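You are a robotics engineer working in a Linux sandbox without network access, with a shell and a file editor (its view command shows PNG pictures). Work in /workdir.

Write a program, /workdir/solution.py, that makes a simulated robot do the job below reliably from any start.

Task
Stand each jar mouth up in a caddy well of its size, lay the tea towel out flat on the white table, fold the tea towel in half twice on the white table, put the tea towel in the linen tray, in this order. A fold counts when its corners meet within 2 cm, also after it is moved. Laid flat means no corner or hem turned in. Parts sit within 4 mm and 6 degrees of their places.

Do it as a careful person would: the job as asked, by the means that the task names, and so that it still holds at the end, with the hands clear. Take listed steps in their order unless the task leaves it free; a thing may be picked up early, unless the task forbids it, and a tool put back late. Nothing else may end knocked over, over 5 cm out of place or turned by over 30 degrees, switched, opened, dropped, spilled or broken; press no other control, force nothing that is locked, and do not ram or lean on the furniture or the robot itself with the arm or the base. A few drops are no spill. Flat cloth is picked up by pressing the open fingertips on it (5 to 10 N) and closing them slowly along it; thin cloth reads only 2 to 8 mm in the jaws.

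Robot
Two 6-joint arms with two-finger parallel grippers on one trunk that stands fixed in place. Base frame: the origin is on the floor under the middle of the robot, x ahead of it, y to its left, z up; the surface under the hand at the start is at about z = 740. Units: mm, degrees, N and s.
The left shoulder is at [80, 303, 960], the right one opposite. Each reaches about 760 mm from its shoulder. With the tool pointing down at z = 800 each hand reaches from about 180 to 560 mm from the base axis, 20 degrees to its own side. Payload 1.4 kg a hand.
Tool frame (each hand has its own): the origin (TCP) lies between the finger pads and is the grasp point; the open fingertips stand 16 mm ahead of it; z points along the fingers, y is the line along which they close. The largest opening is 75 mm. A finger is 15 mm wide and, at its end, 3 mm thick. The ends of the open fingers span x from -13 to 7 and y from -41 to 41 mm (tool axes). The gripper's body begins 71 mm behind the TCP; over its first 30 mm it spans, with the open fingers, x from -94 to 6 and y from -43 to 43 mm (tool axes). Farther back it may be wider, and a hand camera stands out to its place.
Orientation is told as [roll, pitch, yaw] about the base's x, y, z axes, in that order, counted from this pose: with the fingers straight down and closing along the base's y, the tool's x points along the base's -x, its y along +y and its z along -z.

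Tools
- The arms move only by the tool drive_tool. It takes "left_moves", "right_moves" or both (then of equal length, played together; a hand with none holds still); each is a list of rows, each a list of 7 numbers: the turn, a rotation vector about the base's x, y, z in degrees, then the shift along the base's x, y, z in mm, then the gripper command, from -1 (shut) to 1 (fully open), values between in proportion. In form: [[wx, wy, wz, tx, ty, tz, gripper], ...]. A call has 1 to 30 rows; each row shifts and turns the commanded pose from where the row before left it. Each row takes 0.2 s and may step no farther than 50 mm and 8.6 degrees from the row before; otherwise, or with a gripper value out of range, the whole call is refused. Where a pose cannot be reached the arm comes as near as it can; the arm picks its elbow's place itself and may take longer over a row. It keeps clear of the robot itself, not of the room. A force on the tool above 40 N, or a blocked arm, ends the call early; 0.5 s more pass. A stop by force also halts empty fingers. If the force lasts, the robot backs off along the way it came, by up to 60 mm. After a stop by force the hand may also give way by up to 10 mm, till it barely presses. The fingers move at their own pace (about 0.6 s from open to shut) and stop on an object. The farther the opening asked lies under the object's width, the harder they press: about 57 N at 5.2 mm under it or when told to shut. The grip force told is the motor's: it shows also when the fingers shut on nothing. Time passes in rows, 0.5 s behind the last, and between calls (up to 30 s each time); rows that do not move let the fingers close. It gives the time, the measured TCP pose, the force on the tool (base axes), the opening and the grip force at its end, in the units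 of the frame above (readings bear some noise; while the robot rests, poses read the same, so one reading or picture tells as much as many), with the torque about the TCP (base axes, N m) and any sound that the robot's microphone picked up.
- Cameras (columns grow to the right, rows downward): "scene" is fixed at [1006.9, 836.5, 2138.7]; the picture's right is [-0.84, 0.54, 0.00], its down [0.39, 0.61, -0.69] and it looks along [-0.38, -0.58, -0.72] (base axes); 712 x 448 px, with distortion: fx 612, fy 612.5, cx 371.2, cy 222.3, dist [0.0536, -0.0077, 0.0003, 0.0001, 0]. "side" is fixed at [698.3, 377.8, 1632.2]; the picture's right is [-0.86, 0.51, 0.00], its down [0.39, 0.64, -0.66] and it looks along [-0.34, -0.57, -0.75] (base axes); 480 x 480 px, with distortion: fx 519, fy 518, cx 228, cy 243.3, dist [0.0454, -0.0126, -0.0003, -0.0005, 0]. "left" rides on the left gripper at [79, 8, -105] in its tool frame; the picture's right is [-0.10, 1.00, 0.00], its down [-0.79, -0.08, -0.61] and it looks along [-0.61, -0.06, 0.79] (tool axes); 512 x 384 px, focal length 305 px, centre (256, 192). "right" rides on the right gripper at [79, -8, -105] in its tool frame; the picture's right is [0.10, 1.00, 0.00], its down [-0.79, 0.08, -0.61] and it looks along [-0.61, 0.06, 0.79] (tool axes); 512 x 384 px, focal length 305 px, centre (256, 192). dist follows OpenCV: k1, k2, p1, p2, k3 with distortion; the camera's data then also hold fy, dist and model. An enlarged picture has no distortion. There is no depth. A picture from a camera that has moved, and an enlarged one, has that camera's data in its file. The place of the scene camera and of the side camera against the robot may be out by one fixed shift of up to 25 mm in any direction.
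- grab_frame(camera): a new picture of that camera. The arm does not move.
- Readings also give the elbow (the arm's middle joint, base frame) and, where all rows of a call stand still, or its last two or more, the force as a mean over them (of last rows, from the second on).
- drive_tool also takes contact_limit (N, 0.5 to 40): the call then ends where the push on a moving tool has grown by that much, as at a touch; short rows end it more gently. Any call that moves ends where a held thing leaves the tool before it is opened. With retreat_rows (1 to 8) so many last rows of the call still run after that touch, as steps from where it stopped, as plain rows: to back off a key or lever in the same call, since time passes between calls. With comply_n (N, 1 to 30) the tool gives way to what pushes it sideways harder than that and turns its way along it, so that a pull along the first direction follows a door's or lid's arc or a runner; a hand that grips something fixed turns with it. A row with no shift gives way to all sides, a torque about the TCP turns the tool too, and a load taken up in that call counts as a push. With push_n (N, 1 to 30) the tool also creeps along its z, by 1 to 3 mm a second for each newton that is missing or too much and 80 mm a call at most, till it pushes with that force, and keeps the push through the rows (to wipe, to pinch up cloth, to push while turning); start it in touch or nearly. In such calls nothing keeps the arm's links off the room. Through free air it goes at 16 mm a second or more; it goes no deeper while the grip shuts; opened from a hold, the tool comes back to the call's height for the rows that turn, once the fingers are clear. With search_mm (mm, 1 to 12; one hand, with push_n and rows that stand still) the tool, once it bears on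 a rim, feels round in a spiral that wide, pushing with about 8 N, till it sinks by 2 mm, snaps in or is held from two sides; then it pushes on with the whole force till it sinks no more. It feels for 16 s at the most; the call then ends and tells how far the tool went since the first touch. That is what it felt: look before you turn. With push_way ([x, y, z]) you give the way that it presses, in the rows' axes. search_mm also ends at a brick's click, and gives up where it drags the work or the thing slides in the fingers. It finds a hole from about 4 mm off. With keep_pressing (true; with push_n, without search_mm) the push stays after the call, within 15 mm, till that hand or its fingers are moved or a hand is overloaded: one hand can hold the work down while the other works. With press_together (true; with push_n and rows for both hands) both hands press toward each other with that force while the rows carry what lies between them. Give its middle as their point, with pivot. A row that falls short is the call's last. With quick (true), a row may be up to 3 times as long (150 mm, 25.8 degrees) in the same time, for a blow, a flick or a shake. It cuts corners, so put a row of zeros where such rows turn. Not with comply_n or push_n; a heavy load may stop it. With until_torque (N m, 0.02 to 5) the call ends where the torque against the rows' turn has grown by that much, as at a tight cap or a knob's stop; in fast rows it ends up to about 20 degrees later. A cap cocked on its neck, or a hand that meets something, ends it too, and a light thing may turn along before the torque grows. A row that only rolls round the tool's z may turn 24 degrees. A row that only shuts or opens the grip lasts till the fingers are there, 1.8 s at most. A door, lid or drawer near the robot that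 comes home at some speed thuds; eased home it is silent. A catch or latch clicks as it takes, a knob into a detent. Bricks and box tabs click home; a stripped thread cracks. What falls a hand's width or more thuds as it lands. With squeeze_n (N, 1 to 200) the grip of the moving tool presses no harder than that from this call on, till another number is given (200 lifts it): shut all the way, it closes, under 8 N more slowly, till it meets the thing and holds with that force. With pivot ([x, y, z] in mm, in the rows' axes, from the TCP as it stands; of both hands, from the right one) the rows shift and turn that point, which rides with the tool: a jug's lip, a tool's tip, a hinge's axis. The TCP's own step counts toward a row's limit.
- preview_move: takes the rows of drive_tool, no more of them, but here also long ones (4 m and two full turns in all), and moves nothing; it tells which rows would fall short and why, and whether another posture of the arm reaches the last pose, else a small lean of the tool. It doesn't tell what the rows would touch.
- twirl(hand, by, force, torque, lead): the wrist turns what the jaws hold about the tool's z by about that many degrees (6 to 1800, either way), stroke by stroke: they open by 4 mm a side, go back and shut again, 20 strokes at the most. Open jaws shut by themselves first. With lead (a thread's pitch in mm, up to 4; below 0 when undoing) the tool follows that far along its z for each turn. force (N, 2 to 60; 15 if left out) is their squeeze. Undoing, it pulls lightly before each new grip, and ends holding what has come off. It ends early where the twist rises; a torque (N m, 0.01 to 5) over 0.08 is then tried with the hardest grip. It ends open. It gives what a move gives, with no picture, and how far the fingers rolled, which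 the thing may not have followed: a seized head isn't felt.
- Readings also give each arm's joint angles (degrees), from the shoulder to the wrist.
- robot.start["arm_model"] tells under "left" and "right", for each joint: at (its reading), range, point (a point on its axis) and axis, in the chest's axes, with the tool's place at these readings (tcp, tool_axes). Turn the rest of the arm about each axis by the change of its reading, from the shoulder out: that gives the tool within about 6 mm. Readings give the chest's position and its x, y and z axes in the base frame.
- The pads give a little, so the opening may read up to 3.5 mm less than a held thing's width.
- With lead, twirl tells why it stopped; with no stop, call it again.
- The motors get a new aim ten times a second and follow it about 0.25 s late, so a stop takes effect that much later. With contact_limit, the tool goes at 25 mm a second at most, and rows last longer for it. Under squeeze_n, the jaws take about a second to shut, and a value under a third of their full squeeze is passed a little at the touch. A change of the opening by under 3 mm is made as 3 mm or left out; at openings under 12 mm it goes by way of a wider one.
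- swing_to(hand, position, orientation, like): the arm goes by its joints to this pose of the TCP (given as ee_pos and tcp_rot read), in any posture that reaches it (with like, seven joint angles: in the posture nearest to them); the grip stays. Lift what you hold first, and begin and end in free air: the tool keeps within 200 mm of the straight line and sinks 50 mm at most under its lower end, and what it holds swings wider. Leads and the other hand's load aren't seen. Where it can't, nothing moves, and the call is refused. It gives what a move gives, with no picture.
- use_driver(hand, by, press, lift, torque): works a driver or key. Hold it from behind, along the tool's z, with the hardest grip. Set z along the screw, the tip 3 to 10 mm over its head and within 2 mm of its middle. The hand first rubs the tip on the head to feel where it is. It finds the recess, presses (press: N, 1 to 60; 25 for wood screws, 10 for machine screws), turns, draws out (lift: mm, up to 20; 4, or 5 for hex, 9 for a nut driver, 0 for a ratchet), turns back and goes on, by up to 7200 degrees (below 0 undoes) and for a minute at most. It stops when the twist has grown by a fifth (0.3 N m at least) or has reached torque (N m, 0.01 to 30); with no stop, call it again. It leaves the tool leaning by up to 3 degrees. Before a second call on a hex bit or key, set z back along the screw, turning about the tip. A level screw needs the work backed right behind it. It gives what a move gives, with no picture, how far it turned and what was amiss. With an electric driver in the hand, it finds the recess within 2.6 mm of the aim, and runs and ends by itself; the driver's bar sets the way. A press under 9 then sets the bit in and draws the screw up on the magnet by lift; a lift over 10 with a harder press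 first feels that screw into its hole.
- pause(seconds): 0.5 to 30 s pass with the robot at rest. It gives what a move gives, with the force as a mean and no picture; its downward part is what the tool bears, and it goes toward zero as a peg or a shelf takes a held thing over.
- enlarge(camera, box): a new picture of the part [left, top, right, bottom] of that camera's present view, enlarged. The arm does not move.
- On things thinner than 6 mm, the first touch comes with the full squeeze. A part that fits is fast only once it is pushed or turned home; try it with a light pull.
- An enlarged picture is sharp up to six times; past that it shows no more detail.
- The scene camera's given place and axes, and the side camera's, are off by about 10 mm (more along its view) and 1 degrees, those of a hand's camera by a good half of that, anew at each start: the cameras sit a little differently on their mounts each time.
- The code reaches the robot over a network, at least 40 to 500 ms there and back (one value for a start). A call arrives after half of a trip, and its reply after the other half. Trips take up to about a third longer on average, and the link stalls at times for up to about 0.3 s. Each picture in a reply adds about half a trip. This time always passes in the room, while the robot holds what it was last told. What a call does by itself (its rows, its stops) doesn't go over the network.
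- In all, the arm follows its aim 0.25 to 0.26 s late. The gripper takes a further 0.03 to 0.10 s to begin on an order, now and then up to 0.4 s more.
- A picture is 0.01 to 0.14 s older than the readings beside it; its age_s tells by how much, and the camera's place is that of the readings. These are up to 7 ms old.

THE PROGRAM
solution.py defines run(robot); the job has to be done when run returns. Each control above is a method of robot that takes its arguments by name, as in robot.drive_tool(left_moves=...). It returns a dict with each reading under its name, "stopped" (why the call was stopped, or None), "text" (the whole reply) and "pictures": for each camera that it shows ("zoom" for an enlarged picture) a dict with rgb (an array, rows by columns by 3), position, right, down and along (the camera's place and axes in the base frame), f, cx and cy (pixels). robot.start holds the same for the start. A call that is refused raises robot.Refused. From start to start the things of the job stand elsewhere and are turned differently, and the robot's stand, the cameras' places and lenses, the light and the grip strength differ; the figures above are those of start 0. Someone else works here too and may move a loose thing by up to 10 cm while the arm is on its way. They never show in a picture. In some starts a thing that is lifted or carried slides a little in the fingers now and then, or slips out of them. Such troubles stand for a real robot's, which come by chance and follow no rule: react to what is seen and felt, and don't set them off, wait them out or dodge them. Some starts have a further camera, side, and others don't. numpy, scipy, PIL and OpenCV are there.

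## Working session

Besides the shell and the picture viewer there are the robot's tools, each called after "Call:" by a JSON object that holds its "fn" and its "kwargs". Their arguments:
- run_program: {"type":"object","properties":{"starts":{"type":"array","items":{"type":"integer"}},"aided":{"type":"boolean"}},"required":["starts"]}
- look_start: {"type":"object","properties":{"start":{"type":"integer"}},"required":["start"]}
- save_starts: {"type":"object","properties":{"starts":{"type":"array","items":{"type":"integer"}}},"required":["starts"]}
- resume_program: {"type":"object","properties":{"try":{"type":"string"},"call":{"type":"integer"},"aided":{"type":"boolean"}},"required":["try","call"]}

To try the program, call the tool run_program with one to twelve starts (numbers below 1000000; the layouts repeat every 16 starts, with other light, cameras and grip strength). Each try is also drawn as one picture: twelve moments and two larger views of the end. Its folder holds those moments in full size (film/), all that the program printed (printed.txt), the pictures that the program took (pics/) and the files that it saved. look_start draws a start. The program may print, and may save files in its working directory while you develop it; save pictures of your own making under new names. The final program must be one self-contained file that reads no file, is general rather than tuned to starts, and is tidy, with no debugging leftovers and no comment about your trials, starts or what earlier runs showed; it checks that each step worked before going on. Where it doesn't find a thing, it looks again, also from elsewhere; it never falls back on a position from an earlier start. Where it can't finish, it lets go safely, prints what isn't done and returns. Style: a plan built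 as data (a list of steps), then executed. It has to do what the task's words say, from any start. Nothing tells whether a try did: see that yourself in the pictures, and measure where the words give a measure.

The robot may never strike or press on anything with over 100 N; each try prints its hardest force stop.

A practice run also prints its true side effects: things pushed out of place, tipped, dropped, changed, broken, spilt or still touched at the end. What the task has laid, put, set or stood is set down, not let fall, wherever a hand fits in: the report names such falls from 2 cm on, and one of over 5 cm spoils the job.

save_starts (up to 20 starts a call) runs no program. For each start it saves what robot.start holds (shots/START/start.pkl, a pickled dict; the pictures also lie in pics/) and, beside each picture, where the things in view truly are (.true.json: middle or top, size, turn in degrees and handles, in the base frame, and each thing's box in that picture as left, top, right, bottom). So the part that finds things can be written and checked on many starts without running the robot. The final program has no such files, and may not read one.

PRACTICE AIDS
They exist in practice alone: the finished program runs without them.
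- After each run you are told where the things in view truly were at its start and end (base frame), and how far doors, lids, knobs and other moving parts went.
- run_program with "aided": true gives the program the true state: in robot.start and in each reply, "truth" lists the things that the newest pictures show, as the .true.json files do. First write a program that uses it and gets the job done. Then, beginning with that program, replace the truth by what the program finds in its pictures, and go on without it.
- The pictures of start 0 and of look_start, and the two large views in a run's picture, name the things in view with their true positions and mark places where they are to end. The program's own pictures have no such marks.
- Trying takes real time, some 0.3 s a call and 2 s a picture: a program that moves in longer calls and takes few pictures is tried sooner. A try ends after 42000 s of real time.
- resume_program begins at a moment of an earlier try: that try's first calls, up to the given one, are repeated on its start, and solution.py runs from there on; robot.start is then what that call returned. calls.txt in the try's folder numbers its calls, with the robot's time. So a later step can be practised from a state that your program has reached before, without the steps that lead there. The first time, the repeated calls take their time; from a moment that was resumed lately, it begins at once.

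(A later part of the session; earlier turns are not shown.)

```bash
cd /workdir; cat src/30_view.py src/50_station.py; cat dev/harness.py
```

```text
# ---------------------------------------------------------------------------------------- pictures

def picture_pose(picture):
    left, _, right = np.linalg.svd(np.array([picture[k] for k in ("right", "down", "along")]).T)
    return np.array(picture["position"], float), left @ right


def sample(image, pixels, outside=np.nan):
    """The image's values at pixel positions, which are given in an array of any shape."""
    shape = pixels.shape[:-1]
    grid = np.clip(pixels, -1e4, 1e4).astype(np.float32).reshape(-1, shape[-1], 2)
    values = cv2.remap(image, grid, None, cv2.INTER_LINEAR, borderValue=(outside,) * 4)
    return values.reshape(shape + image.shape[2:])


def blur(image, sigma):
    return cv2.GaussianBlur(image.astype(np.float32), (0, 0), sigma)


def disc(radius):
    size = 2 * max(int(round(radius)), 1) + 1
    return cv2.getStructuringElement(cv2.MORPH_ELLIPSE, (size, size))


class Camera:
    """A camera that is fixed in the room or, with `arm`, rides on a hand."""

    def __init__(self, name, picture, arm=None):
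        self.name, self.arm = name, arm
        self.given_pose = picture_pose(picture)
        self.focal, self.centre = picture["f"], np.array([picture["cx"], picture["cy"]])
        self.size = np.array(picture["rgb"].shape[1::-1])
        self.error = np.zeros(6)

    def pose(self, read=None, sense=None):
        if self.arm:
            joints = self.arm.joints if read is None else self.arm.to_true(read, sense)
            return self.arm.camera(joints)
        position, axes = self.given_pose
        return position + axes @ self.error[:3], axes @ from_rotvec(self.error[3:])

    def pixels(self, points, pose):
        """Where points show in the whole picture, from one camera pose or from many."""
        position, axes = pose
        local = (points - position[..., None, :]) @ axes
        return self.centre + self.focal * local[..., :2] / np.maximum(local[..., 2:], 1.0)

    def clear_of_fingers(self, points, pose, margin=15):
        """Which points a hand's camera shows past its own fingers."""
        column, row = np.moveaxis(self.pixels(points, pose), -1, 0)
        beside = abs(column - self.centre[0])
        lowest = 150 + np.where(beside < 55, 120, np.maximum(beside - 110, 0))
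        return (beside < self.centre[0] - margin) & (row > margin) & (row < lowest)


class View:
    """An undistorted picture with the pose of its camera and the places of the arms in it."""

    def __init__(self, camera, picture, arms):
        self.camera, self.rgb = camera, np.asarray(picture["rgb"], np.uint8)
        self.focal, self.centre = picture["f"], np.array([picture["cx"], picture["cy"]]) - 0.5
        self.size = np.array(self.rgb.shape[1::-1])
        self.filled = np.ones(self.rgb.shape[:2], np.uint8)
        if picture.get("dist") is not None:
            ideal = np.array([[self.focal, 0, self.centre[0]], [0, self.focal, self.centre[1]], UP])
            lens = ideal.copy()
            lens[1, 1] = picture["fy"]
            self.rgb, self.filled = (cv2.undistort(image, lens, np.array(picture["dist"], float), None, ideal)
                                     for image in (self.rgb, self.filled))
        self.postures = [(arm, arm.read, arm.sense, arm.width) for arm in arms]
        self.posture = ()
        if camera.arm:
            (position, axes), (place, mount) = picture_pose(picture), CAMERA_MOUNT[camera.name]
            tool = axes @ mount.T
            self.posture = (camera.arm.inverse(position - tool @ place, tool), camera.arm.sense)
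        self.refresh()

    def refresh(self):
        """Takes over the latest calibration."""
        self.position, self.axes = self.camera.pose(*self.posture)
        return self

    def depth(self, points):
        return (points - self.position) @ self.axes[:, 2]

    def scale(self, point):
        """Pixels to the mm at a point."""
        return self.focal / max(self.depth(point), 1.0)

    def project(self, points):
        local = (points - self.position) @ self.axes
        return self.centre + self.focal * local[..., :2] / np.maximum(local[..., 2:], 1e-2)

    def shows(self, point):
        return self.depth(point) > 40 and (abs(2 * self.project(point) - self.size) < self.size).all()

    def rays(self, pixels):
        return at_height((np.asarray(pixels, float) - self.centre) / self.focal, 1.0) @ self.axes.T

    def on_plane(self, pixels, z):
        rays = self.rays(pixels)
        return self.position + rays * (z - self.position[2]) / np.minimum(rays[..., 2:], -1e-3)

    def unhidden(self):
        """1 where the picture shows the room, 0 where the robot may be in the way."""
        rim = heading(np.arange(0, 2 * np.pi, np.pi / 4))[:, :2] @ self.axes[:, :2].T
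        slab = np.stack(np.meshgrid(np.linspace(-1, 1, 5), np.linspace(-1, 1, 15)), -1) * TRUNK_HALF
        mast = np.linspace(at_height(MAST_PLACE, TRUNK_TOP), at_height(MAST_PLACE, 1500.0), 8)
        bodies = [np.array([at_height(TRUNK_MIDDLE + slab, z) for z in (TRUNK_BOTTOM, TRUNK_TOP)]),
                  mast[:, None] + MAST_RADIUS * rim]
        for arm, read, sense, width in self.postures:
            centres, radii = arm.balls(arm.to_true(read, sense), width)
            parts = [range(7), range(5, 10), range(10, 17), range(15, 20), range(20, 24)]
            if arm is not self.camera.arm:
                parts += [range(20, 27), range(27, 30), (25, 26, 30, 31), range(31, 37), range(36, 41)]
                bodies.append(np.array([centres[-1], arm.base - 40 * UP])[:, None] + 46 * rim)
            bodies += [centres[part, None] + (radii[part, None, None] + 3) * rim for part in map(list, parts)]
        mask = cv2.erode(self.filled, disc(2))
        for body in bodies:
            body = body[self.depth(body) > 15]
            if len(body) > 2:
                cv2.fillConvexPoly(mask, cv2.convexHull(self.project(body).astype(np.int32)), 0)
        return mask.astype(np.float32)

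    def find_edges(self, image, points, normals, reach):
        """Looks across an outline for the steepest drop in brightness, going outward.

        The outline is level; `normals` point out of it. Returns the pixels found, the outline's
        normals in the picture and the strength of each edge (0 where there is none).
        """
        pixels = self.project(points)
        along = unit(self.project(points + 0.5 * np.cross(normals, UP)) - pixels)
        across = along[:, ::-1] * [-1, 1]
        across *= np.sign(((self.project(points + 0.5 * normals) - pixels) * across).sum(1))[:, None]
        offsets = np.arange(-np.ceil(reach) - 1, np.ceil(reach) + 1.1, 0.5)
        profile = sample(image, pixels[:, None] + offsets[:, None] * across[:, None])
        drop = np.nan_to_num(profile[:, :-2] - profile[:, 2:])
        best = drop[:, 1:-1].argmax(axis=1) + 1
        before, peak, after = (drop[np.arange(len(best)), best + i] for i in (-1, 0, 1))
        valid = ~np.isnan(profile).any(axis=1) & (peak >= np.maximum(before, after))
        shift = offsets[best + 1] + 0.25 * (before - after) / np.minimum(before - 2 * peak + after, -1e-6)
        return pixels + (shift * valid)[:, None] * across, across, peak * valid * (self.depth(points) > 40)


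# -------------------------------------------------------------------------- getting about, looking

FOLDED = np.array([0, -35, 115, 75, 0, 0]) * DEG


class Station:
    """The robot at its table: safe travel, pictures and the calibration."""

    def __init__(self, robot):
        self.rig, self.random = Rig(robot), np.random.default_rng(0)
        self.arms = self.rig.arms
        hands = {arm.name: arm for arm in self.arms}
        self.cameras = {name: Camera(name, picture, hands.get(name))
                        for name, picture in robot.start["pictures"].items()}
        self.forget()

    def forget(self):
        """Drops all that has been learnt of the room and the cameras."""
        self.room = Room()
        self.fixed = [camera for camera in self.cameras.values() if not camera.arm]
        self.calibration = Calibration(self.arms, self.cameras.values())

    def clearance(self, arm, joints, opening=FULL_OPENING, ignore=()):
        """Distance from an arm to the room and to the other arm as it stands."""
        other = self.rig.other(arm)
        return np.minimum(self.room.clearance(arm, joints, opening, ignore),
                          gap_between(arm, joints, other, other.joints, (opening, other.width)) - 5)

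    def route(self, arm, goal, ignore=()):
        """A joint path to the goal that keeps clear, by way of raised postures if need be."""
        start, opening = arm.joints, max(arm.opening, arm.width)
        ends = self.clearance(arm, np.array([start, goal]), opening, ignore)

        def detours(q):
            position, tool = arm.forward(q)
            poses = [position + 50 * UP, position + 110 * UP, position - 70 * tool[:, 2] + 40 * UP]
            postures = [q] + [arm.inverse(p, tool) for p in poses]
            postures += [q + np.array([swivel * arm.side, -lift, 0, 0, 0, 0]) * DEG
                         for swivel, lift in ((0, 15), (0, 30), (10, 3), (25, 0), (25, 20), (-25, 10))]
            postures += [np.append(q[0] + swivel * arm.side * DEG, FOLDED[1:]) for swivel in (0, 35)]
            return [p for p in postures if p is q or arm.slack(p) > 0]

        def length(vias):
            return abs(np.diff([start, *vias, goal], axis=0)).max(axis=1).sum()

        narrow = None
        for vias in sorted(itertools.product(detours(start), detours(goal)), key=length):
            legs = zip((start, *vias), (*vias, goal))
            path = np.vstack([np.linspace(a, b, int(abs(b - a).max() / (2.5 * DEG)) + 2) for a, b in legs])
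            way = np.concatenate([[0], np.cumsum(norm(np.diff(arm.forward(path)[0], axis=0)))])
            needed = np.minimum(22, np.minimum(ends[0] + 0.1 * way, ends[1] + 0.1 * (way[-1] - way)) - 3)
            gaps = self.clearance(arm, path, opening, ignore)
            if (gaps > needed).all():
                return path
            if narrow is None and (gaps > np.minimum(needed - 3, 10)).all():
                narrow = path
        if narrow is None:
            raise Trouble(f"the {arm.name} arm has no clear way")
        return narrow

    def travel(self, arm, goal, ignore=(), speed=1.0, rest=1):
        if abs(goal - arm.joints).max() > 1.5 * DEG:
            self.rig.follow({arm: self.route(arm, goal, ignore)}, speed, rest=rest)

    def visit(self, arm, postures):
        """Travels to the first of some postures to which there is a clear way; returns its number."""
        for number, posture in enumerate(postures[:6]):
            try:
                path = self.route(arm, posture)
            except Trouble:
                continue
            if abs(posture - arm.joints).max() > 1.5 * DEG:
                self.rig.follow({arm: path}, rest=2)
            return number
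        raise Trouble(f"the {arm.name} arm has no clear way")

    def park(self, *arms, showing=np.zeros((0, 3))):
        """Folds arms away, each where it hides least of some points from the fixed cameras."""
        waiting = list(arms or self.arms)
        for number, arm in enumerate(waiting):
            postures = FOLDED + np.outer([55, 90, 125, 20], [arm.side * DEG, 0, 0, 0, 0, 0])
            centres, radii = arm.balls(postures, arm.width)
            cost = 0.03 * abs(postures - arm.joints).max(axis=1) + [0, 0.03, 0.06, 0.06]
            for camera in self.fixed if len(showing) else ():
                eye = camera.pose()[0]
                beside = norm(np.cross(centres[:, :, None] - eye, unit(showing - eye)))
                cost += (beside < radii[:, None] + 15).any(axis=1).mean(axis=1)
            try:
                self.visit(arm, postures[np.argsort(cost + 9 * (self.clearance(arm, postures) < 25))])
            except Trouble:
                if number:
                    raise
                waiting += [self.rig.other(arm), arm]

    def let_go(self, *arms):
        """Opens hands and lifts those that are low off whatever is under them."""
        for arm in arms or self.arms:
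            if arm.opening < FULL_OPENING:
                self.rig.set_jaws({arm: min(max(arm.width + 18, 45), FULL_OPENING)})
            position, tool = arm.pose
            path = arm.inverse(np.linspace(position, at_height(position, SAFE_HEIGHT + 45), 12), tool)
            path = path[np.minimum.accumulate(arm.slack(path)) > min(arm.slack(arm.joints), 0) - 2 * DEG]
            if position[2] < SAFE_HEIGHT + 35:
                self.rig.follow({arm: path}, speed=0.4)
            arm.opening = FULL_OPENING

    def look(self, camera, around=None):
        """A new view; with points `around`, enlarged to what holds them, or None if they are out of sight."""
        if around is not None:
            pixels = camera.pixels(around, camera.pose())
            low, high = (np.clip(edge, 0, camera.size).astype(int) for edge in (pixels.min(0), pixels.max(0)))
            if (high - low).min() < 12:
                return None
            if (camera.size / (high - low)).min() > 1.3:
                reply = self.rig.call("enlarge", camera=camera.name, box=[*low.tolist(), *high.tolist()])
                return View(camera, reply["pictures"]["zoom"], self.arms)
        return View(camera, self.rig.call("grab_frame", camera=camera.name)["pictures"][camera.name], self.arms)

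    def watch(self, around):
        """Views of some points from the fixed cameras."""
        return [view for view in (self.look(camera, around) for camera in self.fixed) if view]

    def viewpoints(self, arm, points, weights=1.0, margin=15):
        """Clear postures that show much of some points, and how steeply they show each (0: not at all)."""
        camera = self.cameras[arm.name]
        joints = self.random.uniform([-1.1, -0.9, 0.7, 0, -0.6, -1.75], [1.1, 1.2, 2.6, 1.45, 0.6, 1.75], (12000, 6))
        joints[:, 0] += bearing(points.mean(axis=0) - arm.base)
        joints = joints[arm.slack(joints) > 0]
        eyes, axes = arm.camera(joints)
        seen = camera.clear_of_fingers(points, (eyes, axes), margin)
        best = np.argsort(-(seen * weights).sum(axis=1), kind="stable")[:500]
        best = best[self.clearance(arm, joints[best]) > 28]
        sight = unit(eyes[best, None] - points)
        steepness = seen[best] * sight[..., 2]
        for z in (TRUNK_BOTTOM, TRUNK_TOP):
            crossing = points + sight * (z - points[:, 2:]) / np.maximum(sight[..., 2:], 1e-3)
            steepness *= (abs(crossing[..., :2] - TRUNK_MIDDLE) > TRUNK_HALF).any(axis=-1) | (eyes[best, 2:] < z)
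        return joints[best], steepness

    def overlook(self, arms, points, enlarged=False):
        """Views, one for each arm listed, that together show as much of some points as can be."""
        views, times_seen = [], np.zeros(len(points))
        for arm in arms:
            weights = 1 / (1 + 3 * times_seen) ** 2
            joints, steepness = self.viewpoints(arm, points, weights)
            if not steepness.any():
                continue
            gain = np.sqrt(steepness) @ weights * (1 - 0.03 * abs(joints - arm.joints).max(axis=1))
            order = np.argsort(-gain)
            times_seen += steepness[order[self.visit(arm, joints[order])]]
            views.append(self.look(self.cameras[arm.name], surroundings(points, 30) if enlarged else None))
        return [view for view in views if view]


def surroundings(points, margin, rise=0.0):
    """The corners of boxes around points, for choosing what to enlarge."""
    steps = np.array(list(itertools.product((-margin, margin), (-margin, margin), (0, rise))))
    return (np.reshape(points, (-1, 1, 3)) + steps).reshape(-1, 3)


import sys,os,time,pickle,traceback,resource
np.set_printoptions(precision=2,suppress=True,linewidth=200)
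class Spy:
    def __init__(s,robot):
        s.robot=robot; s.start=robot.start; s.Refused=robot.Refused; s.t0=time.time(); s.n=0; s.time=0; s.truth=robot.start.get('truth'); s.known={t['name']:t for t in s.truth or []}
        s.f=open('log.pk','wb'); s.note('start',{},robot.start)
    def note(s,name,k,r):
        r=dict(r); r['pictures']={c:dict(p,rgb=cv2.imencode('.png',p['rgb'],[cv2.IMWRITE_PNG_COMPRESSION,1])[1]) for c,p in r.get('pictures',{}).items()}
        pickle.dump((name,k,r),s.f); s.f.flush()
    def __getattr__(s,name):
        def call(**k):
            r=getattr(s.robot,name)(**k); s.n+=1; s.time=r.get('time',s.time); s.truth=r.get('truth') or s.truth; s.last=r; s.known.update({t['name']:t for t in s.truth or []})
            s.note(name,k,r); return r
        return call
    def thing(s,n): return [t for t in s.truth or [] if n in t['name']]
def say(*a):
    print('[%d %.0fs r%.0f c%.0f]'%(SPY.n,SPY.time,time.time()-SPY.t0,time.process_time()),*a,flush=True)
def startno(): return int(os.getcwd().split('start')[-1].split('_')[0])
def trace(name,show=lambda r,*a,**k:r,owner=None):
    f=getattr(owner,name) if owner else globals()[name]
    def g(*a,**k):
        try: r=f(*a,**k)
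        except Trouble as e: say(name,'TROUBLE',e); raise
        t=show(r,*a,**k)
        if t is not ...: say(name,t)
        return r
    if owner: setattr(owner,name,g)
    else: globals()[name]=g
real_run=globals().get('run')
def run(robot):
    global SPY
    SPY=Spy(robot); sys.stdout=open('out.txt','w')
    try: experiment(SPY)
    except Exception: print(traceback.format_exc())
    say('END maxrss',resource.getrusage(resource.RUSAGE_SELF).ru_maxrss//1024)
def dump(obj,name):
    import types
    m=types.ModuleType('sol'); sys.modules['sol']=m
    for k,v in list(globals().items()):
        if isinstance(v,type) and v.__module__ in('<run_path>','__main__','sol'): v.__module__='sol'; setattr(m,k,v)
    pickle.dump(obj,open(name,'wb'))
def save(st,name):
    r=st.rig.robot; st.rig.robot=None; t=st.__dict__.pop('last_towel',None); dump((st,SPY.known),name+'.pk'); st.rig.robot=r; st.last_towel=t; say('SAVED',name,'after call',SPY.n)
```

```bash
cd /workdir; cat runs/054_start1/out.txt | dev/c.sh | cut -c1-250 | head -30; cat dev/kit2.py; cat dev/tw.py | head -60; cat build.py
```

```text
[8 801s] see_towel t008 area 0.50 seen 1.00 rag 12 sides [191 310 193 316] err [ 8 0 2 10]
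[8 801s] best_haul c2.3 gap46 r [344 -81]>[536 -70] l [322 68]>[518 95] [DOUBLE_HEM_PINCH] np.float644.6
[14 816s] sight right 0.96 [-7.1 1.6] true [[0.0 0.0] [1.0 8.0]]
[15 816s] sight left 0.86 [-6.9 -2.4] true [[0.0 0.0] [1.0 8.0]]
[19 826s] pressed [l [283.9 61.6 0.5] 5.5 -41 [-2 1 12] [0.02 -0.36 0.08] 64.0 0.1 r [305.2 -81.1 2.6] 4.2 -10 [ 0 0 14] [-0.12 0.48 0.0] 64.0 0.1]
[20 826s] row 0 [l [286.5 61.5 0. ] 5.9 -41 [-4 3 14] [0.01 -0.41 0.09] 64.0 0.0 r [306.6 -81.9 2.4] 4.1 -10 [-2 -3 17] [-0.09 0.5 -0.02] 64.4 0.0] [[299 -93 1] [298 -101 1] [607 -80 5] [611 -72 1]] 
[21 828s] row 1 [l [284.4 60.3 0.2] 5.8 -41 [-8 3 16] [-0.02 -0.79 0.12] 54.2 8.6 r [302.7 -82.8 1. ] 2.6 -10 [-5 -1 17] [-0.1 0.29 0.02] 53.4 1.7] [[296 -92 1] [293 -100 1] [607 -80 5] [610 -73 1]] 
[22 829s] row 2 [l [280 59.1 1.5] 4.3 -42 [-9 6 20] [-0.03 -0.85 0.15] 44.5 11.9 r [304.1 -83.1 0.6] 2.6 -10 [-6 -1 18] [-0.09 -0.11 -0.02] 41.7 0.8] [[291 -92 1] [288 -100 1] [602 -80 5] [606 -71 1]] 
[23 830s] row 3 [l [275.4 57.6 2.2] 2.9 -43 [-12 7 25] [0.01 -0.79 0.01] 33.5 14.7 r [311.4 -82.7 0.6] 3.4 -10 [-6 -2 17] [-0.07 -0.21 -0.09] 30.4 0.0] [[297 -93 1] [300 -100 2] [597 -73 5] [600 -64 1]] 
[24 832s] row 4 [l [293.2 52.1 2.9] 4.4 -44 [-6 -0 14] [-0.08 -0.11 -0.04] 19.9 0.1 r [322.8 -80.2 0.8] 5.2 -10 [-5 -1 16] [-0.06 0.0 -0.03] 19.9 1.0] [[315 -93 2] [316 -97 3] [592 -63 5] [595 -55 1]] 
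[28 840s] pinch [[24 6 9] [ 17 -14 13]] [[332 -90 12] [331 -94 11] [592 -63 5] [596 -54 1]] [4 11 267 264 262 269] [2.7 21 3.9 60]
[32 850s] sight right 0.88 [-17.9 12.9] true [[-11.0 20.0] [-8.0 28.0]]
[36 855s] carry [[0 2 0] [ 0 -4 3]] [[521 -67 21] [521 -72 21] [596 -62 5] [599 -54 1]] [5 9 81 78 77 83] [2.7 21 3.9 60]
[40 860s] run [[554 -62 17] [598 -67 18] [597 -62 3] [599 -54 1]] [44 8 48 16 45 21] [23.8 0 23.8 0] [[-33 1 7] [11 -6 8] [10 -1 -7] [12 7 -9]]
[46 868s] see_towel t046 area 0.21 seen 1.00 rag 10 sides [185 138 178 142] err [47 4 5 11]
[50 876s] best_haul c0.5 gap999 r [477 9]>[ 394 -354] [TOWING_PINCH] np.float644.4
[56 890s] pressed [l [156.2 440.1 286.8] 0.6 -25 [1 0 1] [-0.02 0.02 0.05] 23.8 0.1 r [447 6.1 0.1] 0.7 -10 [-1 2 15] [-0.03 -0.38 0.03] 53.8 0.1]
[57 891s] row 0 [l [156.2 440.3 286.5] 0.6 -25 [ 1 -0 1] [-0.05 0.03 0.01] 23.8 0.1 r [447.5 6.1 0. ] 1.4 -9 [-6 -2 14] [-0.04 -0.39 -0.02] 53.4 0.1] [[555 -62 17] [598 -68 18] [597 -62 3] [599 -54 1]] 
[58 893s] row 1 [l [156.1 440.3 286.4] 0.6 -25 [1 0 2] [-0.05 0.01 -0.01] 23.8 0.1 r [451.7 6.9 0.2] 1.7 -9 [-7 -3 15] [0.0 -0.35 -0.04] 45.2 0.0] [[565 -58 6] [598 -68 18] [597 -62 3] [599 -54 1]] 
[59 894s] row 2 [l [156.1 440.4 286.4] 0.6 -25 [1 1 1] [-0.05 0.0 0.02] 23.8 0.0 r [455.7 7.4 -0.2] 1.9 -9 [-6 -3 14] [-0.06 -0.31 -0.04] 37.1 0.0] [[564 -63 6] [597 -67 20] [597 -62 4] [599 -54 1]] 
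[60 895s] row 3 [l [156.1 440.4 286.3] 0.6 -25 [1 0 2] [-0.03 0.04 -0.01] 23.8 0.1 r [459.5 7.5 -0. ] 2.2 -9 [-6 -2 13] [-0.04 -0.23 -0.04] 28.9 0.1] [[564 -63 6] [596 -67 20] [597 -62 4] [599 -54 1]] 
[61 896s] row 4 [l [156.1 440.4 286.2] 0.6 -25 [1 0 2] [-0.03 0.03 -0.03] 23.8 0.1 r [462.1 7.8 -0.1] 2.5 -9 [-7 -2 14] [-0.07 -0.16 0.03] 19.5 5.2] [[561 -65 6] [593 -69 20] [594 -63 4] [597 -56 1]] 
[65 905s] pinch [[ 7 -0 8]] [[557 -66 6] [596 -71 17] [595 -65 2] [598 -58 1]] [41 8 42 16 38 21] [23.8 0 3.1 16]
[67 911s] carry [[-0 -0 -1]] [[511 -418 13] [536 -404 23] [542 -393 12] [541 -383 7]] [30 11 46 17 40 27] [23.8 0 3.1 16]
[71 915s] run [[513 -418 14] [538 -404 22] [543 -392 11] [542 -382 7]] [29 11 47 17 40 27] [23.8 0 54.2 0] [[22 18 0] [-3 5 8] [-10 -7 -2] [-9 -17 -6]]
[77 925s] see_towel t077 area 0.18 seen 1.00 rag 7 sides [178 151 135 141] err [27 3 13 21]
[77 925s] end [[513 -418 14] [538 -404 22] [543 -392 11] [542 -382 7]] [29 11 47 17 40 27] [23.8 0 54.2 0] 0.24 793.0
[77 925s] END maxrss 283
def corners(st): return at_height(towel_truth(st,SPY),TABLE_Z)
def closeups(st,points,label):
    for p in points:
        a=st.arms[int(p[1]<0)]; vs=st.overlook([a],at_height(p,TABLE_Z)+square_steps(50,50),enlarged=True)
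        for v in vs:
            im=np.zeros((234,312,3),np.uint8); k=min(312/v.rgb.shape[1],234/v.rgb.shape[0]); x=cv2.resize(v.rgb,None,fx=k,fy=k,interpolation=cv2.INTER_AREA)[:234,:312]; im[:x.shape[0],:x.shape[1]]=x[...,::-1]; cv2.putText(im,label,(3,14),0,.5,(0,0,220),1); FILM.append(im)
    film(st,None,[])
def towel_truth(st,robot):
    t=robot.known['tea towel']; f=truth_map(st,robot)
    return np.array([f(c) for c in t['own_corners']])
def draw_towel(st,tw,name,true=None,haul=None):
    g=Grid(tw.middle,280,1.25); im=np.dstack([g.merge(tw.views,CLOTH_Z,lambda c:c[...,k]) for k in (2,1,0)])
    im=np.ascontiguousarray(np.clip(im*1.1,0,255).astype(np.uint8)); P=lambda p:tuple(g.to_cells(p).round().astype(int).tolist())
    for p in tw.outline: cv2.circle(im,P(p),0,(0,255,255),1)
    for a,b,al in [(h.start,h.end,h.alignment) for h in tw.hems()]:
        cv2.line(im,P(a),P(b),(0,200,0) if al>.4 else (0,0,255),1); cv2.putText(im,'%.0f %.2f'%(norm(b-a),al),P((a+b)/2-left_of(unit(b-a))*25-[40,0,0]),0,.45,(0,0,0),1)
    if true is not None:
        for k,c in enumerate(true): cv2.circle(im,P(c),3,(255,0,255),-1); cv2.putText(im,'%d:%.0f'%(k,c[2]-740),P(c),0,.45,(255,0,255),1)
    if haul:
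        for p in haul.pulls: u=p.arm.pose[1][:,1]*haul.kind.opening/2; s=p.track[0]+haul.kind.lead*heading(p.outward[0]); cv2.line(im,P(s-u),P(s+u),(0,100,255),3); cv2.line(im,P(p.track[0]),P(p.track[-1]),(0,100,255),1)
    cv2.imwrite(name,im)
def show_haul(h):
    return 'c%.1f gap%.0f '%(h.cost,min(h.mutual_gap,999))+' '.join('%s %s>%s'%(p.arm.name[0],p.track[0,:2].astype(int),p.track[-1,:2].astype(int)) for p in h.pulls)
def trace_see(robot,st):
    def seen(tw,*a,**k):
        c=towel_truth(st,robot); tw.tag='t%03d'%robot.n; draw_towel(st,tw,tw.tag+'.png',c); q=tw.corners; st.last_towel=tw
        return tw.tag,'area %.2f seen %.2f'%(tw.area/TOWEL_AREA,tw.share_seen),'sides',norm(np.roll(q,-1,0)-q).round(),'true',norm(np.roll(c,-1,0)-c).round(),(c[:,2]-740).round(),'err',norm(q[:,None,:2]-c[:,:2]).min(0).round(),robot.known['tea towel'].get('lies_open')
    trace('see_towel',seen)
def restore(robot,path):
    import types
    m=types.ModuleType('sol'); sys.modules['sol']=m; m.__dict__.update({k:v for k,v in globals().items() if isinstance(v,type)})
    st,known=pickle.load(open(path,'rb')); st.rig.robot=robot; robot.known={**known,**robot.known}; return st
def film_hauls(robot,st,name='hauls.png'):
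    """hand pictures after pinch, carry, release of each haul; also saves the state"""
    rows=[]
    def shots(h): return [cv2.resize(st.look(st.cameras[a.name]).rgb[0:280,86:426,::-1],(262,216)) if a in h.paths else np.zeros((216,262,3),np.uint8) for a in st.arms]
    def out():
        cv2.imwrite(name,np.vstack([np.hstack(r+[0*r[0]]*(6-len(r))) for r in rows]))
    def pinched(r,h):
        rows.append(shots(h)); out(); draw_towel(st,st.last_towel,st.last_towel.tag+'h.png',towel_truth(st,robot),h); return show_haul(h),[(p.arm.width,p.arm.grip_force,(p.arm.tip-p.track[0]).round()) for p in h.pulls]
    def carried(r,h):
        rows[-1]+=shots(h); out(); return [(p.arm.width,(p.arm.tip-p.track[-1]).round()) for p in h.pulls],towel_truth(st,robot).round().astype(int).tolist()
    def released(r,h):
        rows[-1]+=shots(h); out(); return towel_truth(st,robot).round().astype(int).tolist(),robot.known['tea towel'].get('lies_open')
    trace('pinch',pinched,Haul); trace('carry',carried,Haul); trace('release',released,Haul)
    trace('follow',lambda r,rig,paths,*a,**k:[(a.name[0],(a.tip-a.tip_at(p[-1])).round(1),float(a.force[2])) for a,p in paths.items()] if k.get('press') else ...,Rig)
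    trace('send',lambda r,rig,aims,op=None:... if op is None else [(a.name[0],a.width,a.grip_force) for a in aims],Rig)
    trace('advance',lambda r,h,a,b,*s,**k:(round(h.span(b)),round(norm(st.arms[0].tip-st.arms[1].tip)),[x.width for x in st.arms]) if len(h.paths)>1 and a==b else ...,Haul)
def slow_film(robot,st,h,name,cam='scene'):
    """runs a haul point by point with a picture from a fixed camera at each"""
    pts=np.vstack([p.track for p in h.pulls]+[st.last_towel.outline]); ims=[]
    def shot():
        v=st.look(st.cameras[cam],surroundings(pts,25)); a=list(h.paths)[0]; w=st.look(st.cameras[a.name])
        im=np.zeros((640,400,3),np.uint8); k=min(400/v.rgb.shape[1],340/v.rgb.shape[0]); x=cv2.resize(v.rgb,None,fx=k,fy=k,interpolation=cv2.INTER_AREA); im[:x.shape[0],:x.shape[1]]=x[:340,:400]; im[340:]=cv2.resize(w.rgb,(400,300))
        ims.append(im[...,::-1]); r=ims+[0*im]*(-len(ims)%4); cv2.imwrite(name,np.vstack([np.hstack(r[i:i+4]) for i in range(0,len(r),4)])); say('   ',a.tip.round(),towel_truth(st,robot).round().astype(int).tolist())
    h.approach(); h.pinch(); n=len(h.pulls[0].track); last=SUBSTEPS+1
    for k in ([2,3,4,5,6,7] if n==7 else [2,3,5,8,9,11]):
        h.advance(last+1,k*SUBSTEPS); last=k*SUBSTEPS; shot()
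    h.rig.set_jaws(dict.fromkeys(h.paths,h.kind.opening)); shot(); h.release(); shot()
import glob,sys
s=''.join(open(f).read() for f in sorted(glob.glob('/workdir/src/*.py'))).rstrip()+'\n'
open('/workdir/dev/sol.py','w').write(s)
if len(sys.argv)>1:
    s+='\n\n'+''.join(open('/workdir/dev/'+f+'.py').read() for f in ('harness','jr','tw','kit','kit2','kit3'))+open('/workdir/dev/'+sys.argv[1]).read()
open('/workdir/solution.py','w').write(s)
compile(s,'solution.py','exec'); print(len(s.split('\n')),'lines')
```

```bash
cd /workdir; cat > dev/x_r.py <<'F'
EDGE_PINCH = Pinch(opening=60, lead=30, strictness=12, within=2.5, drop=15, drag=120, force=6, bulk=2, cant=4.5*DEG)
ROLL=7; INSETS=(42,36)
def second_folds(station, corners, pale, closed_side):
    options=[]; sides=side_lengths(corners)
    for side in np.argsort(sides)[:2]:
        first, second, third, fourth = np.roll(corners,-side,0)
        ends = np.array([first+fourth, second+third])/2
        along = unit(ends[1]-ends[0]); across=left_of(along); inwards=np.array([along,-along])
        is_open=inwards@closed_side>0
        grips = ends + np.where(is_open,*INSETS)[:,None]*inwards + ROLL*across
        hem=ends[is_open.argmax()]; inward=inwards[is_open.argmax()]
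        marks=[Patch(at_height(hem-4*CHECK*across,CLOTH_Z+2),np.array([across,inward]),pale,(4*CHECK,26 if o else 150)) for o in is_open]
        for option in lays(station, grips, -inwards, along, (sides[side], sides[side-1]/2+11), EDGE_PINCH, norm(grips[1]-grips[0])+22):
            way=unit(at_height(sum(p.sweep for p in option[1]),0.))
            for pull,mark in zip(option[1],marks):
                pull.marks=(mark,); pull.sweep=8*way+22*heading(pull.outward[-1])+9*UP
            options.append(option)
    return options
def experiment(robot):
    st=take_over(robot,'/workdir/runs/026_start1/t325.pk'); watch_work(st); w=TowelWork(st); lenient(); stepwise(st)
    w.pale,w.creases=np.array([-.62,.78,0]),[np.array([0,1.,0])]; st.room.towel=table_points(st.room.table)[:,:2]
    tw=w.towel; c=corners(st); q=tw.corners.copy()
    for k in range(4):
        d=norm(c-q[k])
        if d.min()<25: q[k]=c[d<25].mean(0); q[k,1]=c[d<25][:,1].min()
    say(tw.corners.round(),q.round())
    sight=Haul.sight; Haul.sight=lambda *a,**k:0*sight(*a,**k)
    h=best_haul(st,second_folds(st,q,w.pale,w.creases[0])); around=surroundings(np.array([p.track[k] for p in h.pulls for k in (0,-1)]),110)
    h.approach(tw); h.pinch(); film(st,around,['scene'],'shut')
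    top=(TOP+1)*SUBSTEPS; h.advance(2*SUBSTEPS,top); tell(st,'top'); h.stretch(top,top+SUBSTEPS); tell(st,'taut',hands(st)); film(st,surroundings(np.array([a.tip for a in st.arms]),110,-170),['scene','side'] if 'side' in st.cameras else ['scene','left!'],'taut')
    h.advance(top+SUBSTEPS,-2*SUBSTEPS-1); st.rig.settle({a:p[-2*SUBSTEPS-1] for a,p in h.paths.items()},within=6,tries=1); tell(st,'laid',hands(st)); film(st,around,['scene','left!','right!'],'laid')
    h.release(24.); c=tell(st,'free'); way=unit(at_height(sum(p.sweep for p in h.pulls),0.)); say(local(c,way),way); film(st,around,['scene'],'free')
    del w.towel; tw=w.towel; closeups(st,[c.mean(0),tw.middle+70*way],'end'); save(st,'quartered')
F
python3 build.py x_r.py
```

```text
3126 lines
```

Call:
{"fn": "resume_program", "kwargs": {"try": "053_start1", "call": 377, "aided": true}}

```text
start 1: the program ran to its end; ended at 877 s after 51 calls; force stops 0; side effects: none; picture: runs/055_start1/film.png
truly, at the start (base frame, mm): jar caddy middle [563.0, 397.0, 757.0], turned -108.0 degrees; small washed jar middle [315.0, 358.0, 773.0], turned 122.0 degrees; small washed jar middle [332.0, 94.0, 773.0], turned -70.0 degrees; large washed jar middle [498.0, 188.0, 787.0], turned 0.0 degrees; large washed jar middle [415.0, 139.0, 787.0], turned -31.0 degrees; tea towel middle [500.0, -30.0, 761.0], its own corners [[495.0, -18.0, 745.0], [471.0, -165.0, 755.0], [515.0, -67.0, 799.0], [549.0, 115.0, 741.0]], 24% lying open; white table top [542.0, -35.0, 740.0], turned 90.0 degrees; tray top [442.0, -355.0, 744.0], turned -90.0 degrees; linen tray middle [442.0, -355.0, 752.0], turned -90.0 degrees
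truly, at the end (base frame, mm): jar caddy middle [559.0, 400.0, 757.0], turned -108.0 degrees; small washed jar middle [512.0, 415.0, 783.0], turned 52.0 degrees; small washed jar middle [453.0, 433.0, 783.0], turned -5.0 degrees; large washed jar middle [581.0, 392.0, 797.0], turned 5.0 degrees; large washed jar middle [655.0, 369.0, 797.0], turned -1.0 degrees; tea towel middle [474.0, -2.0, 748.0], its own corners [[501.0, -110.0, 741.0], [501.0, -120.0, 741.0], [519.0, -107.0, 748.0], [413.0, -109.0, 741.0]], 29% lying open; white table top [542.0, -35.0, 740.0], turned 90.0 degrees; tray top [442.0, -355.0, 744.0], turned -90.0 degrees; linen tray middle [442.0, -355.0, 752.0], turned -90.0 degrees
```

```bash
cd /workdir; dev/r.sh
```

```text
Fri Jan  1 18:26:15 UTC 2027
runs/055_start1/
[8 801s] see_towel t008 area 0.50 seen 1.00 rag 10 sides [190 310 194 315] err [ 7 1 2 11]
[8 801s] [[274. 89. 740]
 [298. -99. 740]
 [607. -83. 740]
 [588. 110. 740]] [[ 274. 89. 740]
 [ 298. -100. 740]
 [ 609. -80. 740]
 [ 588. 110. 740]]
[8 801s] best_haul c2.0 gap38 r [441 -49]>[558 -16] l [428 63]>[471 87] [EDGE_PINCH] np.float6480.3
[14 819s] sight right 0.89 [-5.6 -3.7] true [[1.0 -1.0] [-3.0 -9.0]]
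[15 819s] sight left 0.83 [-1.1 0.9] true [[1.0 -1.0] [-3.0 -9.0]]
[17 824s] pressed [l [424.1 93.1 -2.7] 4.4 0 [-0 -1 9] [0.26 0.1 -0.07] 59.7 0.1 r [444.3 -79 0.3] 4.3 -10 [-1 -0 9] [-0.23 0.07 -0.04] 60.1 0.1]
[18 824s] row 0 [l [424.1 92.2 -2.8] 4.3 0 [-1 2 11] [0.36 0.08 -0.12] 59.7 0.4 r [443.6 -77.7 -0.1] 3.9 -10 [-1 -0 11] [-0.3 0.04 -0.04] 60.1 0.1] [[299 -92 1] [298 -100 1] [607 -80 5] [611 -72 1]] 
[19 826s] row 1 [l [423.3 94.5 -3.5] 3.2 0 [-2 4 10] [0.25 0.05 -0.07] 49.9 1.3 r [443.8 -80.6 -0.9] 2.8 -10 [-2 -4 10] [-0.19 -0.02 0.01] 50.3 1.5] [[299 -92 1] [297 -101 1] [607 -80 5] [611 -72 1]] 
[20 827s] row 2 [l [422.7 93.4 -4. ] 3.0 0 [-2 5 11] [0.04 -0.03 -0.02] 40.2 1.6 r [443.4 -79.1 -1.1] 2.9 -10 [-3 -5 10] [0.02 -0.01 0.04] 40.6 1.2] [[299 -95 1] [298 -104 1] [608 -81 5] [612 -73 1]] 
[21 829s] row 3 [l [422.7 87.7 -4. ] 3.6 1 [-2 5 10] [0.03 -0.03 -0.04] 30.0 0.1 r [443 -74.1 -1.2] 3.6 -10 [-4 -6 12] [0.13 0.01 0.04] 29.6 0.1] [[299 -95 1] [298 -104 1] [608 -82 6] [612 -74 1]] 
[24 832s] send TROUBLE something slipped from the fingers
[28 841s] pinch [[-4 19 5] [ -3 -20 4]] [[321 -109 1] [319 -117 1] [594 -90 3] [598 -82 1]] [8 9 278 276 273 281] [2.0 60 2.7 18]
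[30 846s] top [[332 -234 80] [335 -237 85] [379 -196 54] [356 -169 1]] [6 64 105 68 65 110] [2.0 60 2.7 19] 0.18 931.0
[31 847s] taut [l [261.6 -87.7 170. ] 18.6 0 [ 2 -3 1] [0.05 0.0 -0.1] 2.0 59.7 r [ 344.9 -192 170.8] 4.8 -9 [-3 -1 -1] [0.07 0.0 -0.04] 2.7 18.6] [[334 -233 76] [340 -237 81] [370 -205 51] [352 -166 1]] [8 67 102 53 51 108] [2.0 60 2.7 19] 0.19 929.0
[35 854s] laid [l [472.4 87.1 15.7] 4.5 0 [-5 1 1] [-0.04 -0.08 0.04] 2.0 60.3 r [557 -15.5 14.9] 4.5 -30 [ 5 2 -1] [-0.01 0.06 0.02] 2.7 18.5] [[508 -104 1] [509 -113 1] [523 -101 9] [419 -105 1]] [9 104 89 20 17 90] [2.0 60 2.7 18] 0.28 778.0
[40 859s] free [[505 -101 1] [505 -111 1] [523 -98 8] [417 -101 1]] [10 106 88 23 20 89] [23.8 0 23.8 0] 0.29 773.0
[40 859s] [[14 -10 -2] [8 -18 -2] [30 -19 5] [-53 47 -2]] [0.77 0.64 0. ]
[47 867s] see_towel t047 area 0.25 seen 1.00 rag 60 sides [208 203 195 133] err [76 71 93 54]
[51 877s] END maxrss 283
```

View /workdir/view/a.png

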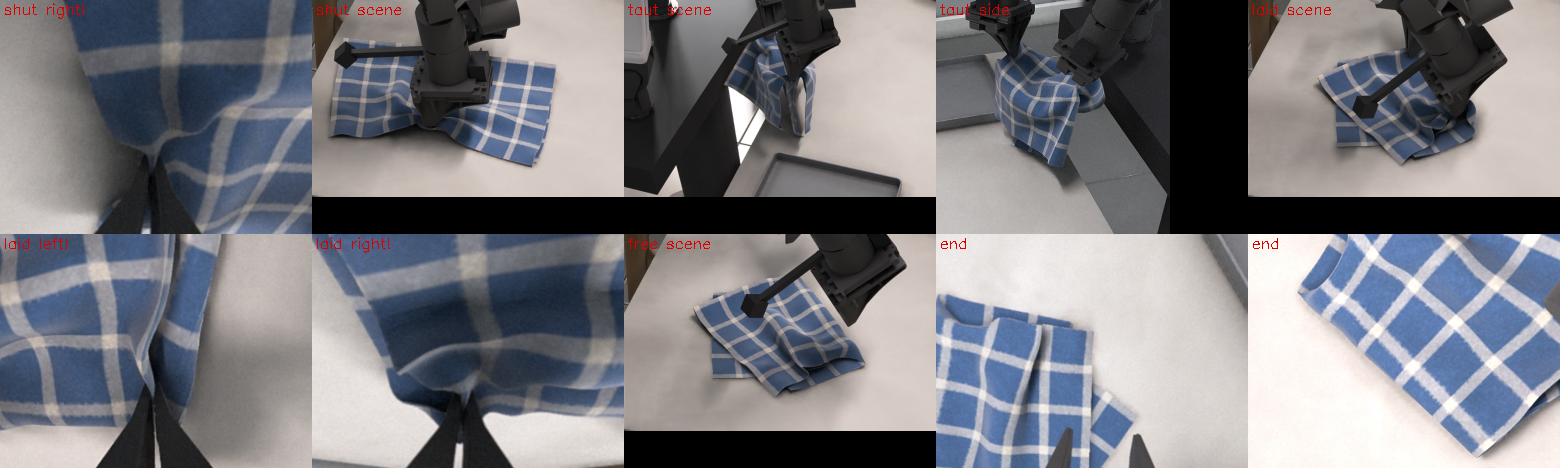

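```bash
cd /workdir; ls -la dev/old; for r in 037 038 039; do echo == $r; cat runs/${r}_start1/out.txt | dev/c.sh | cut -c1-230 | tail -22; done
```

```text
total 24
drwxr-xr-x 2 agent agent 4096 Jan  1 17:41 .
drwxr-xr-x 4 agent agent 4096 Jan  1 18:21 ..
-rw-r--r-- 1 agent agent 4161 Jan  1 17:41 kit.py
-rw-r--r-- 1 agent agent 6495 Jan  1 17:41 kit2.py
== 037
[0 0s] c1.3 gap74 r [ 441 -127]>[ 565 -136] l [462 145]>[565 164]
[8 703s] pinched [[-0 1 -1] [ 0 1 -4]] [[643 150 6] [286 177 1] [264 -133 1] [619 -164 2]] [357 355 315 310 472 476] 0.91 758.0 [2.7 13.7 2.7 13.7]
[13 719s] fold1 [[393 169 1] [386 167 1] [390 -140 2] [397 -147 2]] [7 9 316 307 309 314] 0.5 755.0 [41.7 0.1 41.7 0.0]
[13 719s] slide c2.7 gap55 l [554 131]>[336 -8] r [ 418 -104]>[ 594 -123]
[20 742s] slid [[ 4 3 67] [-7 -1 66]] [[317 -162 1] [320 -169 1] [624 -150 3] [630 -146 2]] [7 7 314 305 308 311] 0.5 753.0 [13.7 0.0 13.7 0.1]
[21 742s] c6.0 gap28 r [ 469 -139]>[490 28] l [460 14]>[578 180]
[27 765s] pressed [l np.float64-0.8 [461.1 14.2 -1.4] [ 1 0 15] 71.8 0.1 r np.float640.4 [ 468.5 -137.2 -0.4] [-1 1 12] 72.2 0.1]
[30 770s] closed [l np.float64-0.3 [463.8 8.1 1.5] [ 2 -0 6] 3.1 59.8 r np.float64-0.8 [ 474 -138.3 1. ] [-0 1 4] 4.3 60.6] [[346 -168 1] [348 -172 2] [597 -147 2] [612 -139 3]] [4 16 268 250 252 266] 0.43 769.0 [3.1 59.8 4.3 60.6
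[34 778s] top [[259 180 12] [255 183 23] [271 158 35] [277 171 15]] [12 24 20 31 33 26] 0.08 920.0 [3.1 59.4 4.3 60.0]
[37 781s] touch [[260 180 2] [255 186 1] [303 139 1] [265 179 1]] [7 55 5 67 59 12] 0.1 888.0 [3.1 60.2 4.3 59.7]
[40 787s] laid [[384 122 2] [384 124 2] [405 87 2] [389 122 1]] [2 38 5 42 40 5] 0.22 788.0 [2.7 60.1 4.3 59.9]
[42 792s] released [[387 123 2] [386 125 2] [407 88 4] [391 123 1]] [2 38 4 42 39 5] 0.28 768.0 [71.8 0.1 72.5 0.1]
[45 792s] END maxrss 282
== 038
[0 0s] c1.3 gap74 r [ 441 -127]>[ 565 -136] l [462 145]>[565 164]
[8 693s] pinched [[ 1 -1 -1] [-1 1 -3]] [[643 151 7] [285 176 1] [268 -135 1] [620 -162 1]] [358 352 314 310 471 475] 0.91 757.0 [2.0 60.6 2.3 60.3]
[13 709s] fold1 [[392 170 1] [386 172 3] [383 -138 3] [392 -146 1]] [6 12 316 310 308 318] 0.5 759.0 [42.1 0.0 42.1 0.1]
[13 709s] slide c2.9 gap59 l [413 134]>[596 110] r [ 552 -106]>[331 -2]
[20 730s] slid [[-9 7 60] [ 7 -3 71]] [[617 135 1] [621 140 1] [312 157 2] [305 150 1]] [6 9 312 309 306 316] 0.49 761.0 [14.0 0.0 14.0 0.1]
[21 730s] c3.7 gap33 r [452 -26]>[490 27] l [460 127]>[578 180]
[26 750s] pressed [l np.float640.5 [458.1 128.6 0.1] [-3 2 14] 71.8 0.0 r np.float640.2 [451.4 -26.2 -0.5] [ 1 2 11] 71.8 0.0]
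[29 756s] closed [l np.float641.3 [455.6 126.8 5.2] [ 2 -0 -0] 3.5 59.6 r np.float64-0.4 [453.3 -23.7 17. ] [-1 -1 -1] 2.7 56.8] [[591 132 1] [592 134 2] [338 150 1] [320 138 5]] [2 21 271 254 253 272] 0.4 782.0 [3.5 59.6 2.7 56.8
[33 763s] top [[338 309 19] [344 310 28] [334 340 38] [323 330 17]] [10 26 25 32 36 31] 0.09 920.0 [3.5 59.5 2.7 56.5]
[36 766s] touch [[347 301 1] [366 292 1] [366 321 5] [339 321 1]] [21 27 21 29 27 40] 0.13 888.0 [3.5 60.1 2.7 56.6]
[39 771s] laid [[475 239 2] [486 236 1] [495 254 2] [469 256 1]] [11 26 17 20 25 25] 0.24 786.0 [3.5 59.5 2.7 56.5]
[41 776s] released [[475 241 2] [485 238 1] [492 258 2] [469 259 3]] [10 23 18 21 24 25] 0.27 776.0 [71.8 0.0 71.8 0.1]
[44 776s] END maxrss 282
== 039
[0 0s] c1.3 gap74 r [ 441 -127]>[ 565 -136] l [462 145]>[565 164]
[8 698s] pinched [[ 1 -1 -1] [-2 1 -4]] [[643 152 8] [283 174 1] [266 -136 1] [621 -162 2]] [360 355 315 309 473 475] 0.91 758.0 [2.7 17.6 2.7 13.0]
[13 715s] fold1 [[393 168 1] [386 168 2] [384 -140 2] [394 -147 1]] [7 12 315 308 308 315] 0.51 757.0 [41.7 0.1 41.7 0.2]
[13 715s] slide c2.9 gap59 l [414 133]>[597 110] r [ 554 -109]>[330 -2]
[20 736s] slid [[-7 6 62] [ 9 -6 70]] [[619 134 1] [623 136 1] [313 157 2] [307 149 1]] [4 10 312 311 307 316] 0.5 762.0 [13.7 0.0 13.7 0.0]
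[21 736s] c3.7 gap33 r [452 -27]>[490 27] l [461 125]>[578 180]
[28 758s] pressed [l np.float640.6 [461.9 125.9 -0.3] [-4 2 11] 71.8 0.0 r np.float640.1 [451.6 -27.1 -0.8] [ 0 1 10] 72.2 0.2]
[33 770s] closed [l np.float640.4 [462.6 124.9 9.6] [ 3 0 -0] 3.5 59.5 r np.float640.2 [450.9 -25.7 9.9] [2 1 0] 3.1 60.5] [[596 138 1] [597 140 2] [356 166 1] [331 152 5]] [2 28 265 242 241 266] 0.45 770.0 [3.5 59.5 3.1 60.5]
[37 776s] top [[363 319 21] [370 315 34] [353 336 43] [335 327 13]] [15 36 30 28 29 42] 0.07 918.0 [3.5 59.5 3.1 59.5]
[40 779s] touch [[361 320 4] [387 307 5] [368 333 12] [337 324 1]] [29 33 24 32 16 53] 0.12 882.0 [3.5 60.1 3.1 60.4]
[43 784s] laid [[498 258 3] [510 254 1] [515 259 1] [479 261 7]] [12 36 19 7 17 32] 0.24 772.0 [3.5 60.4 3.1 59.8]
[45 790s] released [[493 260 3] [505 257 1] [502 264 2] [474 264 7]] [12 28 19 7 9 32] 0.27 766.0 [72.2 0.0 72.2 0.2]
[48 790s] END maxrss 282
```

```bash
cd /workdir; ls runs/037_start1 runs/038_start1; grep -n "def \|^class " dev/old/*.py | cut -c1-160 | head -50
```

```text
runs/037_start1:
calls.txt
film.png
film1.png
log.pk
out.txt
printed.txt
solution.py

runs/038_start1:
calls.txt
film.png
film1.png
log.pk
out.txt
printed.txt
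solution.py
dev/old/kit.py:2:def film(st,around,cams,label='',name='film1.png',cols=5):
dev/old/kit.py:10:def tell(st,label,*a):
dev/old/kit.py:12:def close(h,force,ramp=(1,.8,.6,.4,0,0),arms=None):
dev/old/kit.py:18:def probe(st,arm,spot,outward,kind,force,label,ramp=(1,.8,.6,.4,0,0),lift=40):
dev/old/kit.py:27:def do(st,h,force,label,ramp=SLOW,cam='scene'):
dev/old/kit.py:36:def long_track(start,end,way,height,run,drop):
dev/old/kit.py:40:def to_tray(st,R,crease,way,force=8,high=48,inset=30):
dev/old/kit2.py:1:def corners(st): return at_height(towel_truth(st,SPY),TABLE_Z)
dev/old/kit2.py:2:def go(st,h):
dev/old/kit2.py:6:def drag(st,moves,force=2.5,opening=20):
dev/old/kit2.py:20:def closeups(st,points,label):
dev/old/kit2.py:26:def arc_track(start,end,rise,drop):
dev/old/kit2.py:29:def over(st,h,label,cam='scene'):
dev/old/kit2.py:39:def first_fold(st,roll=14,force=7):
dev/old/kit2.py:44:def align(st,tops,way,short=4):
dev/old/kit2.py:48:def cants(st): return [(a.name[0],round(a.pose[1][2,1]/DEG,1),(a.tip-[0,0,740]).round(1),a.force.round(),a.width,a.grip_force) for a in st.ar
dev/old/kit2.py:49:def second_fold(st,way,shares,kind):
dev/old/kit2.py:54:def show_run(st,h,label,cam='scene',pinch=None):
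dev/old/kit2.py:63:def twist(st,mid,turn,shift=(0,0,0),force=6,opening=75):
dev/old/kit2.py:69:def quad(P):
dev/old/kit2.py:72:def true_halved(st):
dev/old/kit2.py:75:def fold1(st):
dev/old/kit2.py:79:def slide(st,tw):
```

```bash
cd /workdir; awk '/^def local|^def gaps/{f=1} f' runs/038_start1/solution.py | tail -60 | cut -c1-260; sed -n 46,62p dev/old/kit2.py
```

```text
    for k in tops: moves[st.arms[int(c[k,1]<mid[1])]]=(c[k]+25*way+25*unit(mid-c[k]),c[k^1]+short*way-c[k])
    drag(st,moves)
def cants(st): return [(a.name[0],round(a.pose[1][2,1]/DEG,1),(a.tip-[0,0,740]).round(1),a.force.round(),a.width,a.grip_force) for a in st.arms if a.tip[2]<770]
def second_fold(st,way,shares,kind):
    c=corners(st); a,b=(c[0]+c[1])/2,(c[2]+c[3])/2; m=(a+b)/2; options=[]; u=left_of(unit(b-a)); u*=np.sign(u@way)
    for s in (1,-1):
        g=m+np.outer(shares[::s],u); options+=lays(st,g,[left_of(s*u)]*len(g),s*u,(190,155),kind)
    h=best_haul(st,options,5); say(show_haul(h)); return h
def show_run(st,h,label,cam='scene',pinch=None):
    mes=[p.arm.name+'!' for p in h.pulls]; mid=lambda k:np.mean([p.track[k] for p in h.pulls],0)
    idle=[a for a in st.arms if a not in h.paths]
    if idle: st.park(*idle)
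    go(st,h); h.press(list(h.paths),h.kind.force); say('pressed',cants(st)); (pinch or h.gather)(list(h.paths)); tell(st,'closed',cants(st)); film(st,surroundings(mid(0),130),mes,label+' shut')
    top=(TOP+1)*SUBSTEPS; h.advance(SUBSTEPS+2,top); h.stretching and h.stretch(top,top+SUBSTEPS); tell(st,'top'); film(st,surroundings(at_height(mid(TOP),TABLE_Z),100,170),['scene','side'],'top')
    h.advance(top+SUBSTEPS,top+2*SUBSTEPS+2); tell(st,'touch'); film(st,surroundings(at_height(mid(TOP+2),TABLE_Z),120,120),['side'],'touch')
    h.advance(top+2*SUBSTEPS+2,-2*SUBSTEPS-1); h.rig.settle({a:p[-2*SUBSTEPS-1] for a,p in h.paths.items()},within=6,tries=1); tell(st,'laid'); end=surroundings(at_height(mid(-3),TABLE_Z),125)
    h.release(); c=tell(st,'released'); film(st,end,mes+[cam],'free'); return c
```

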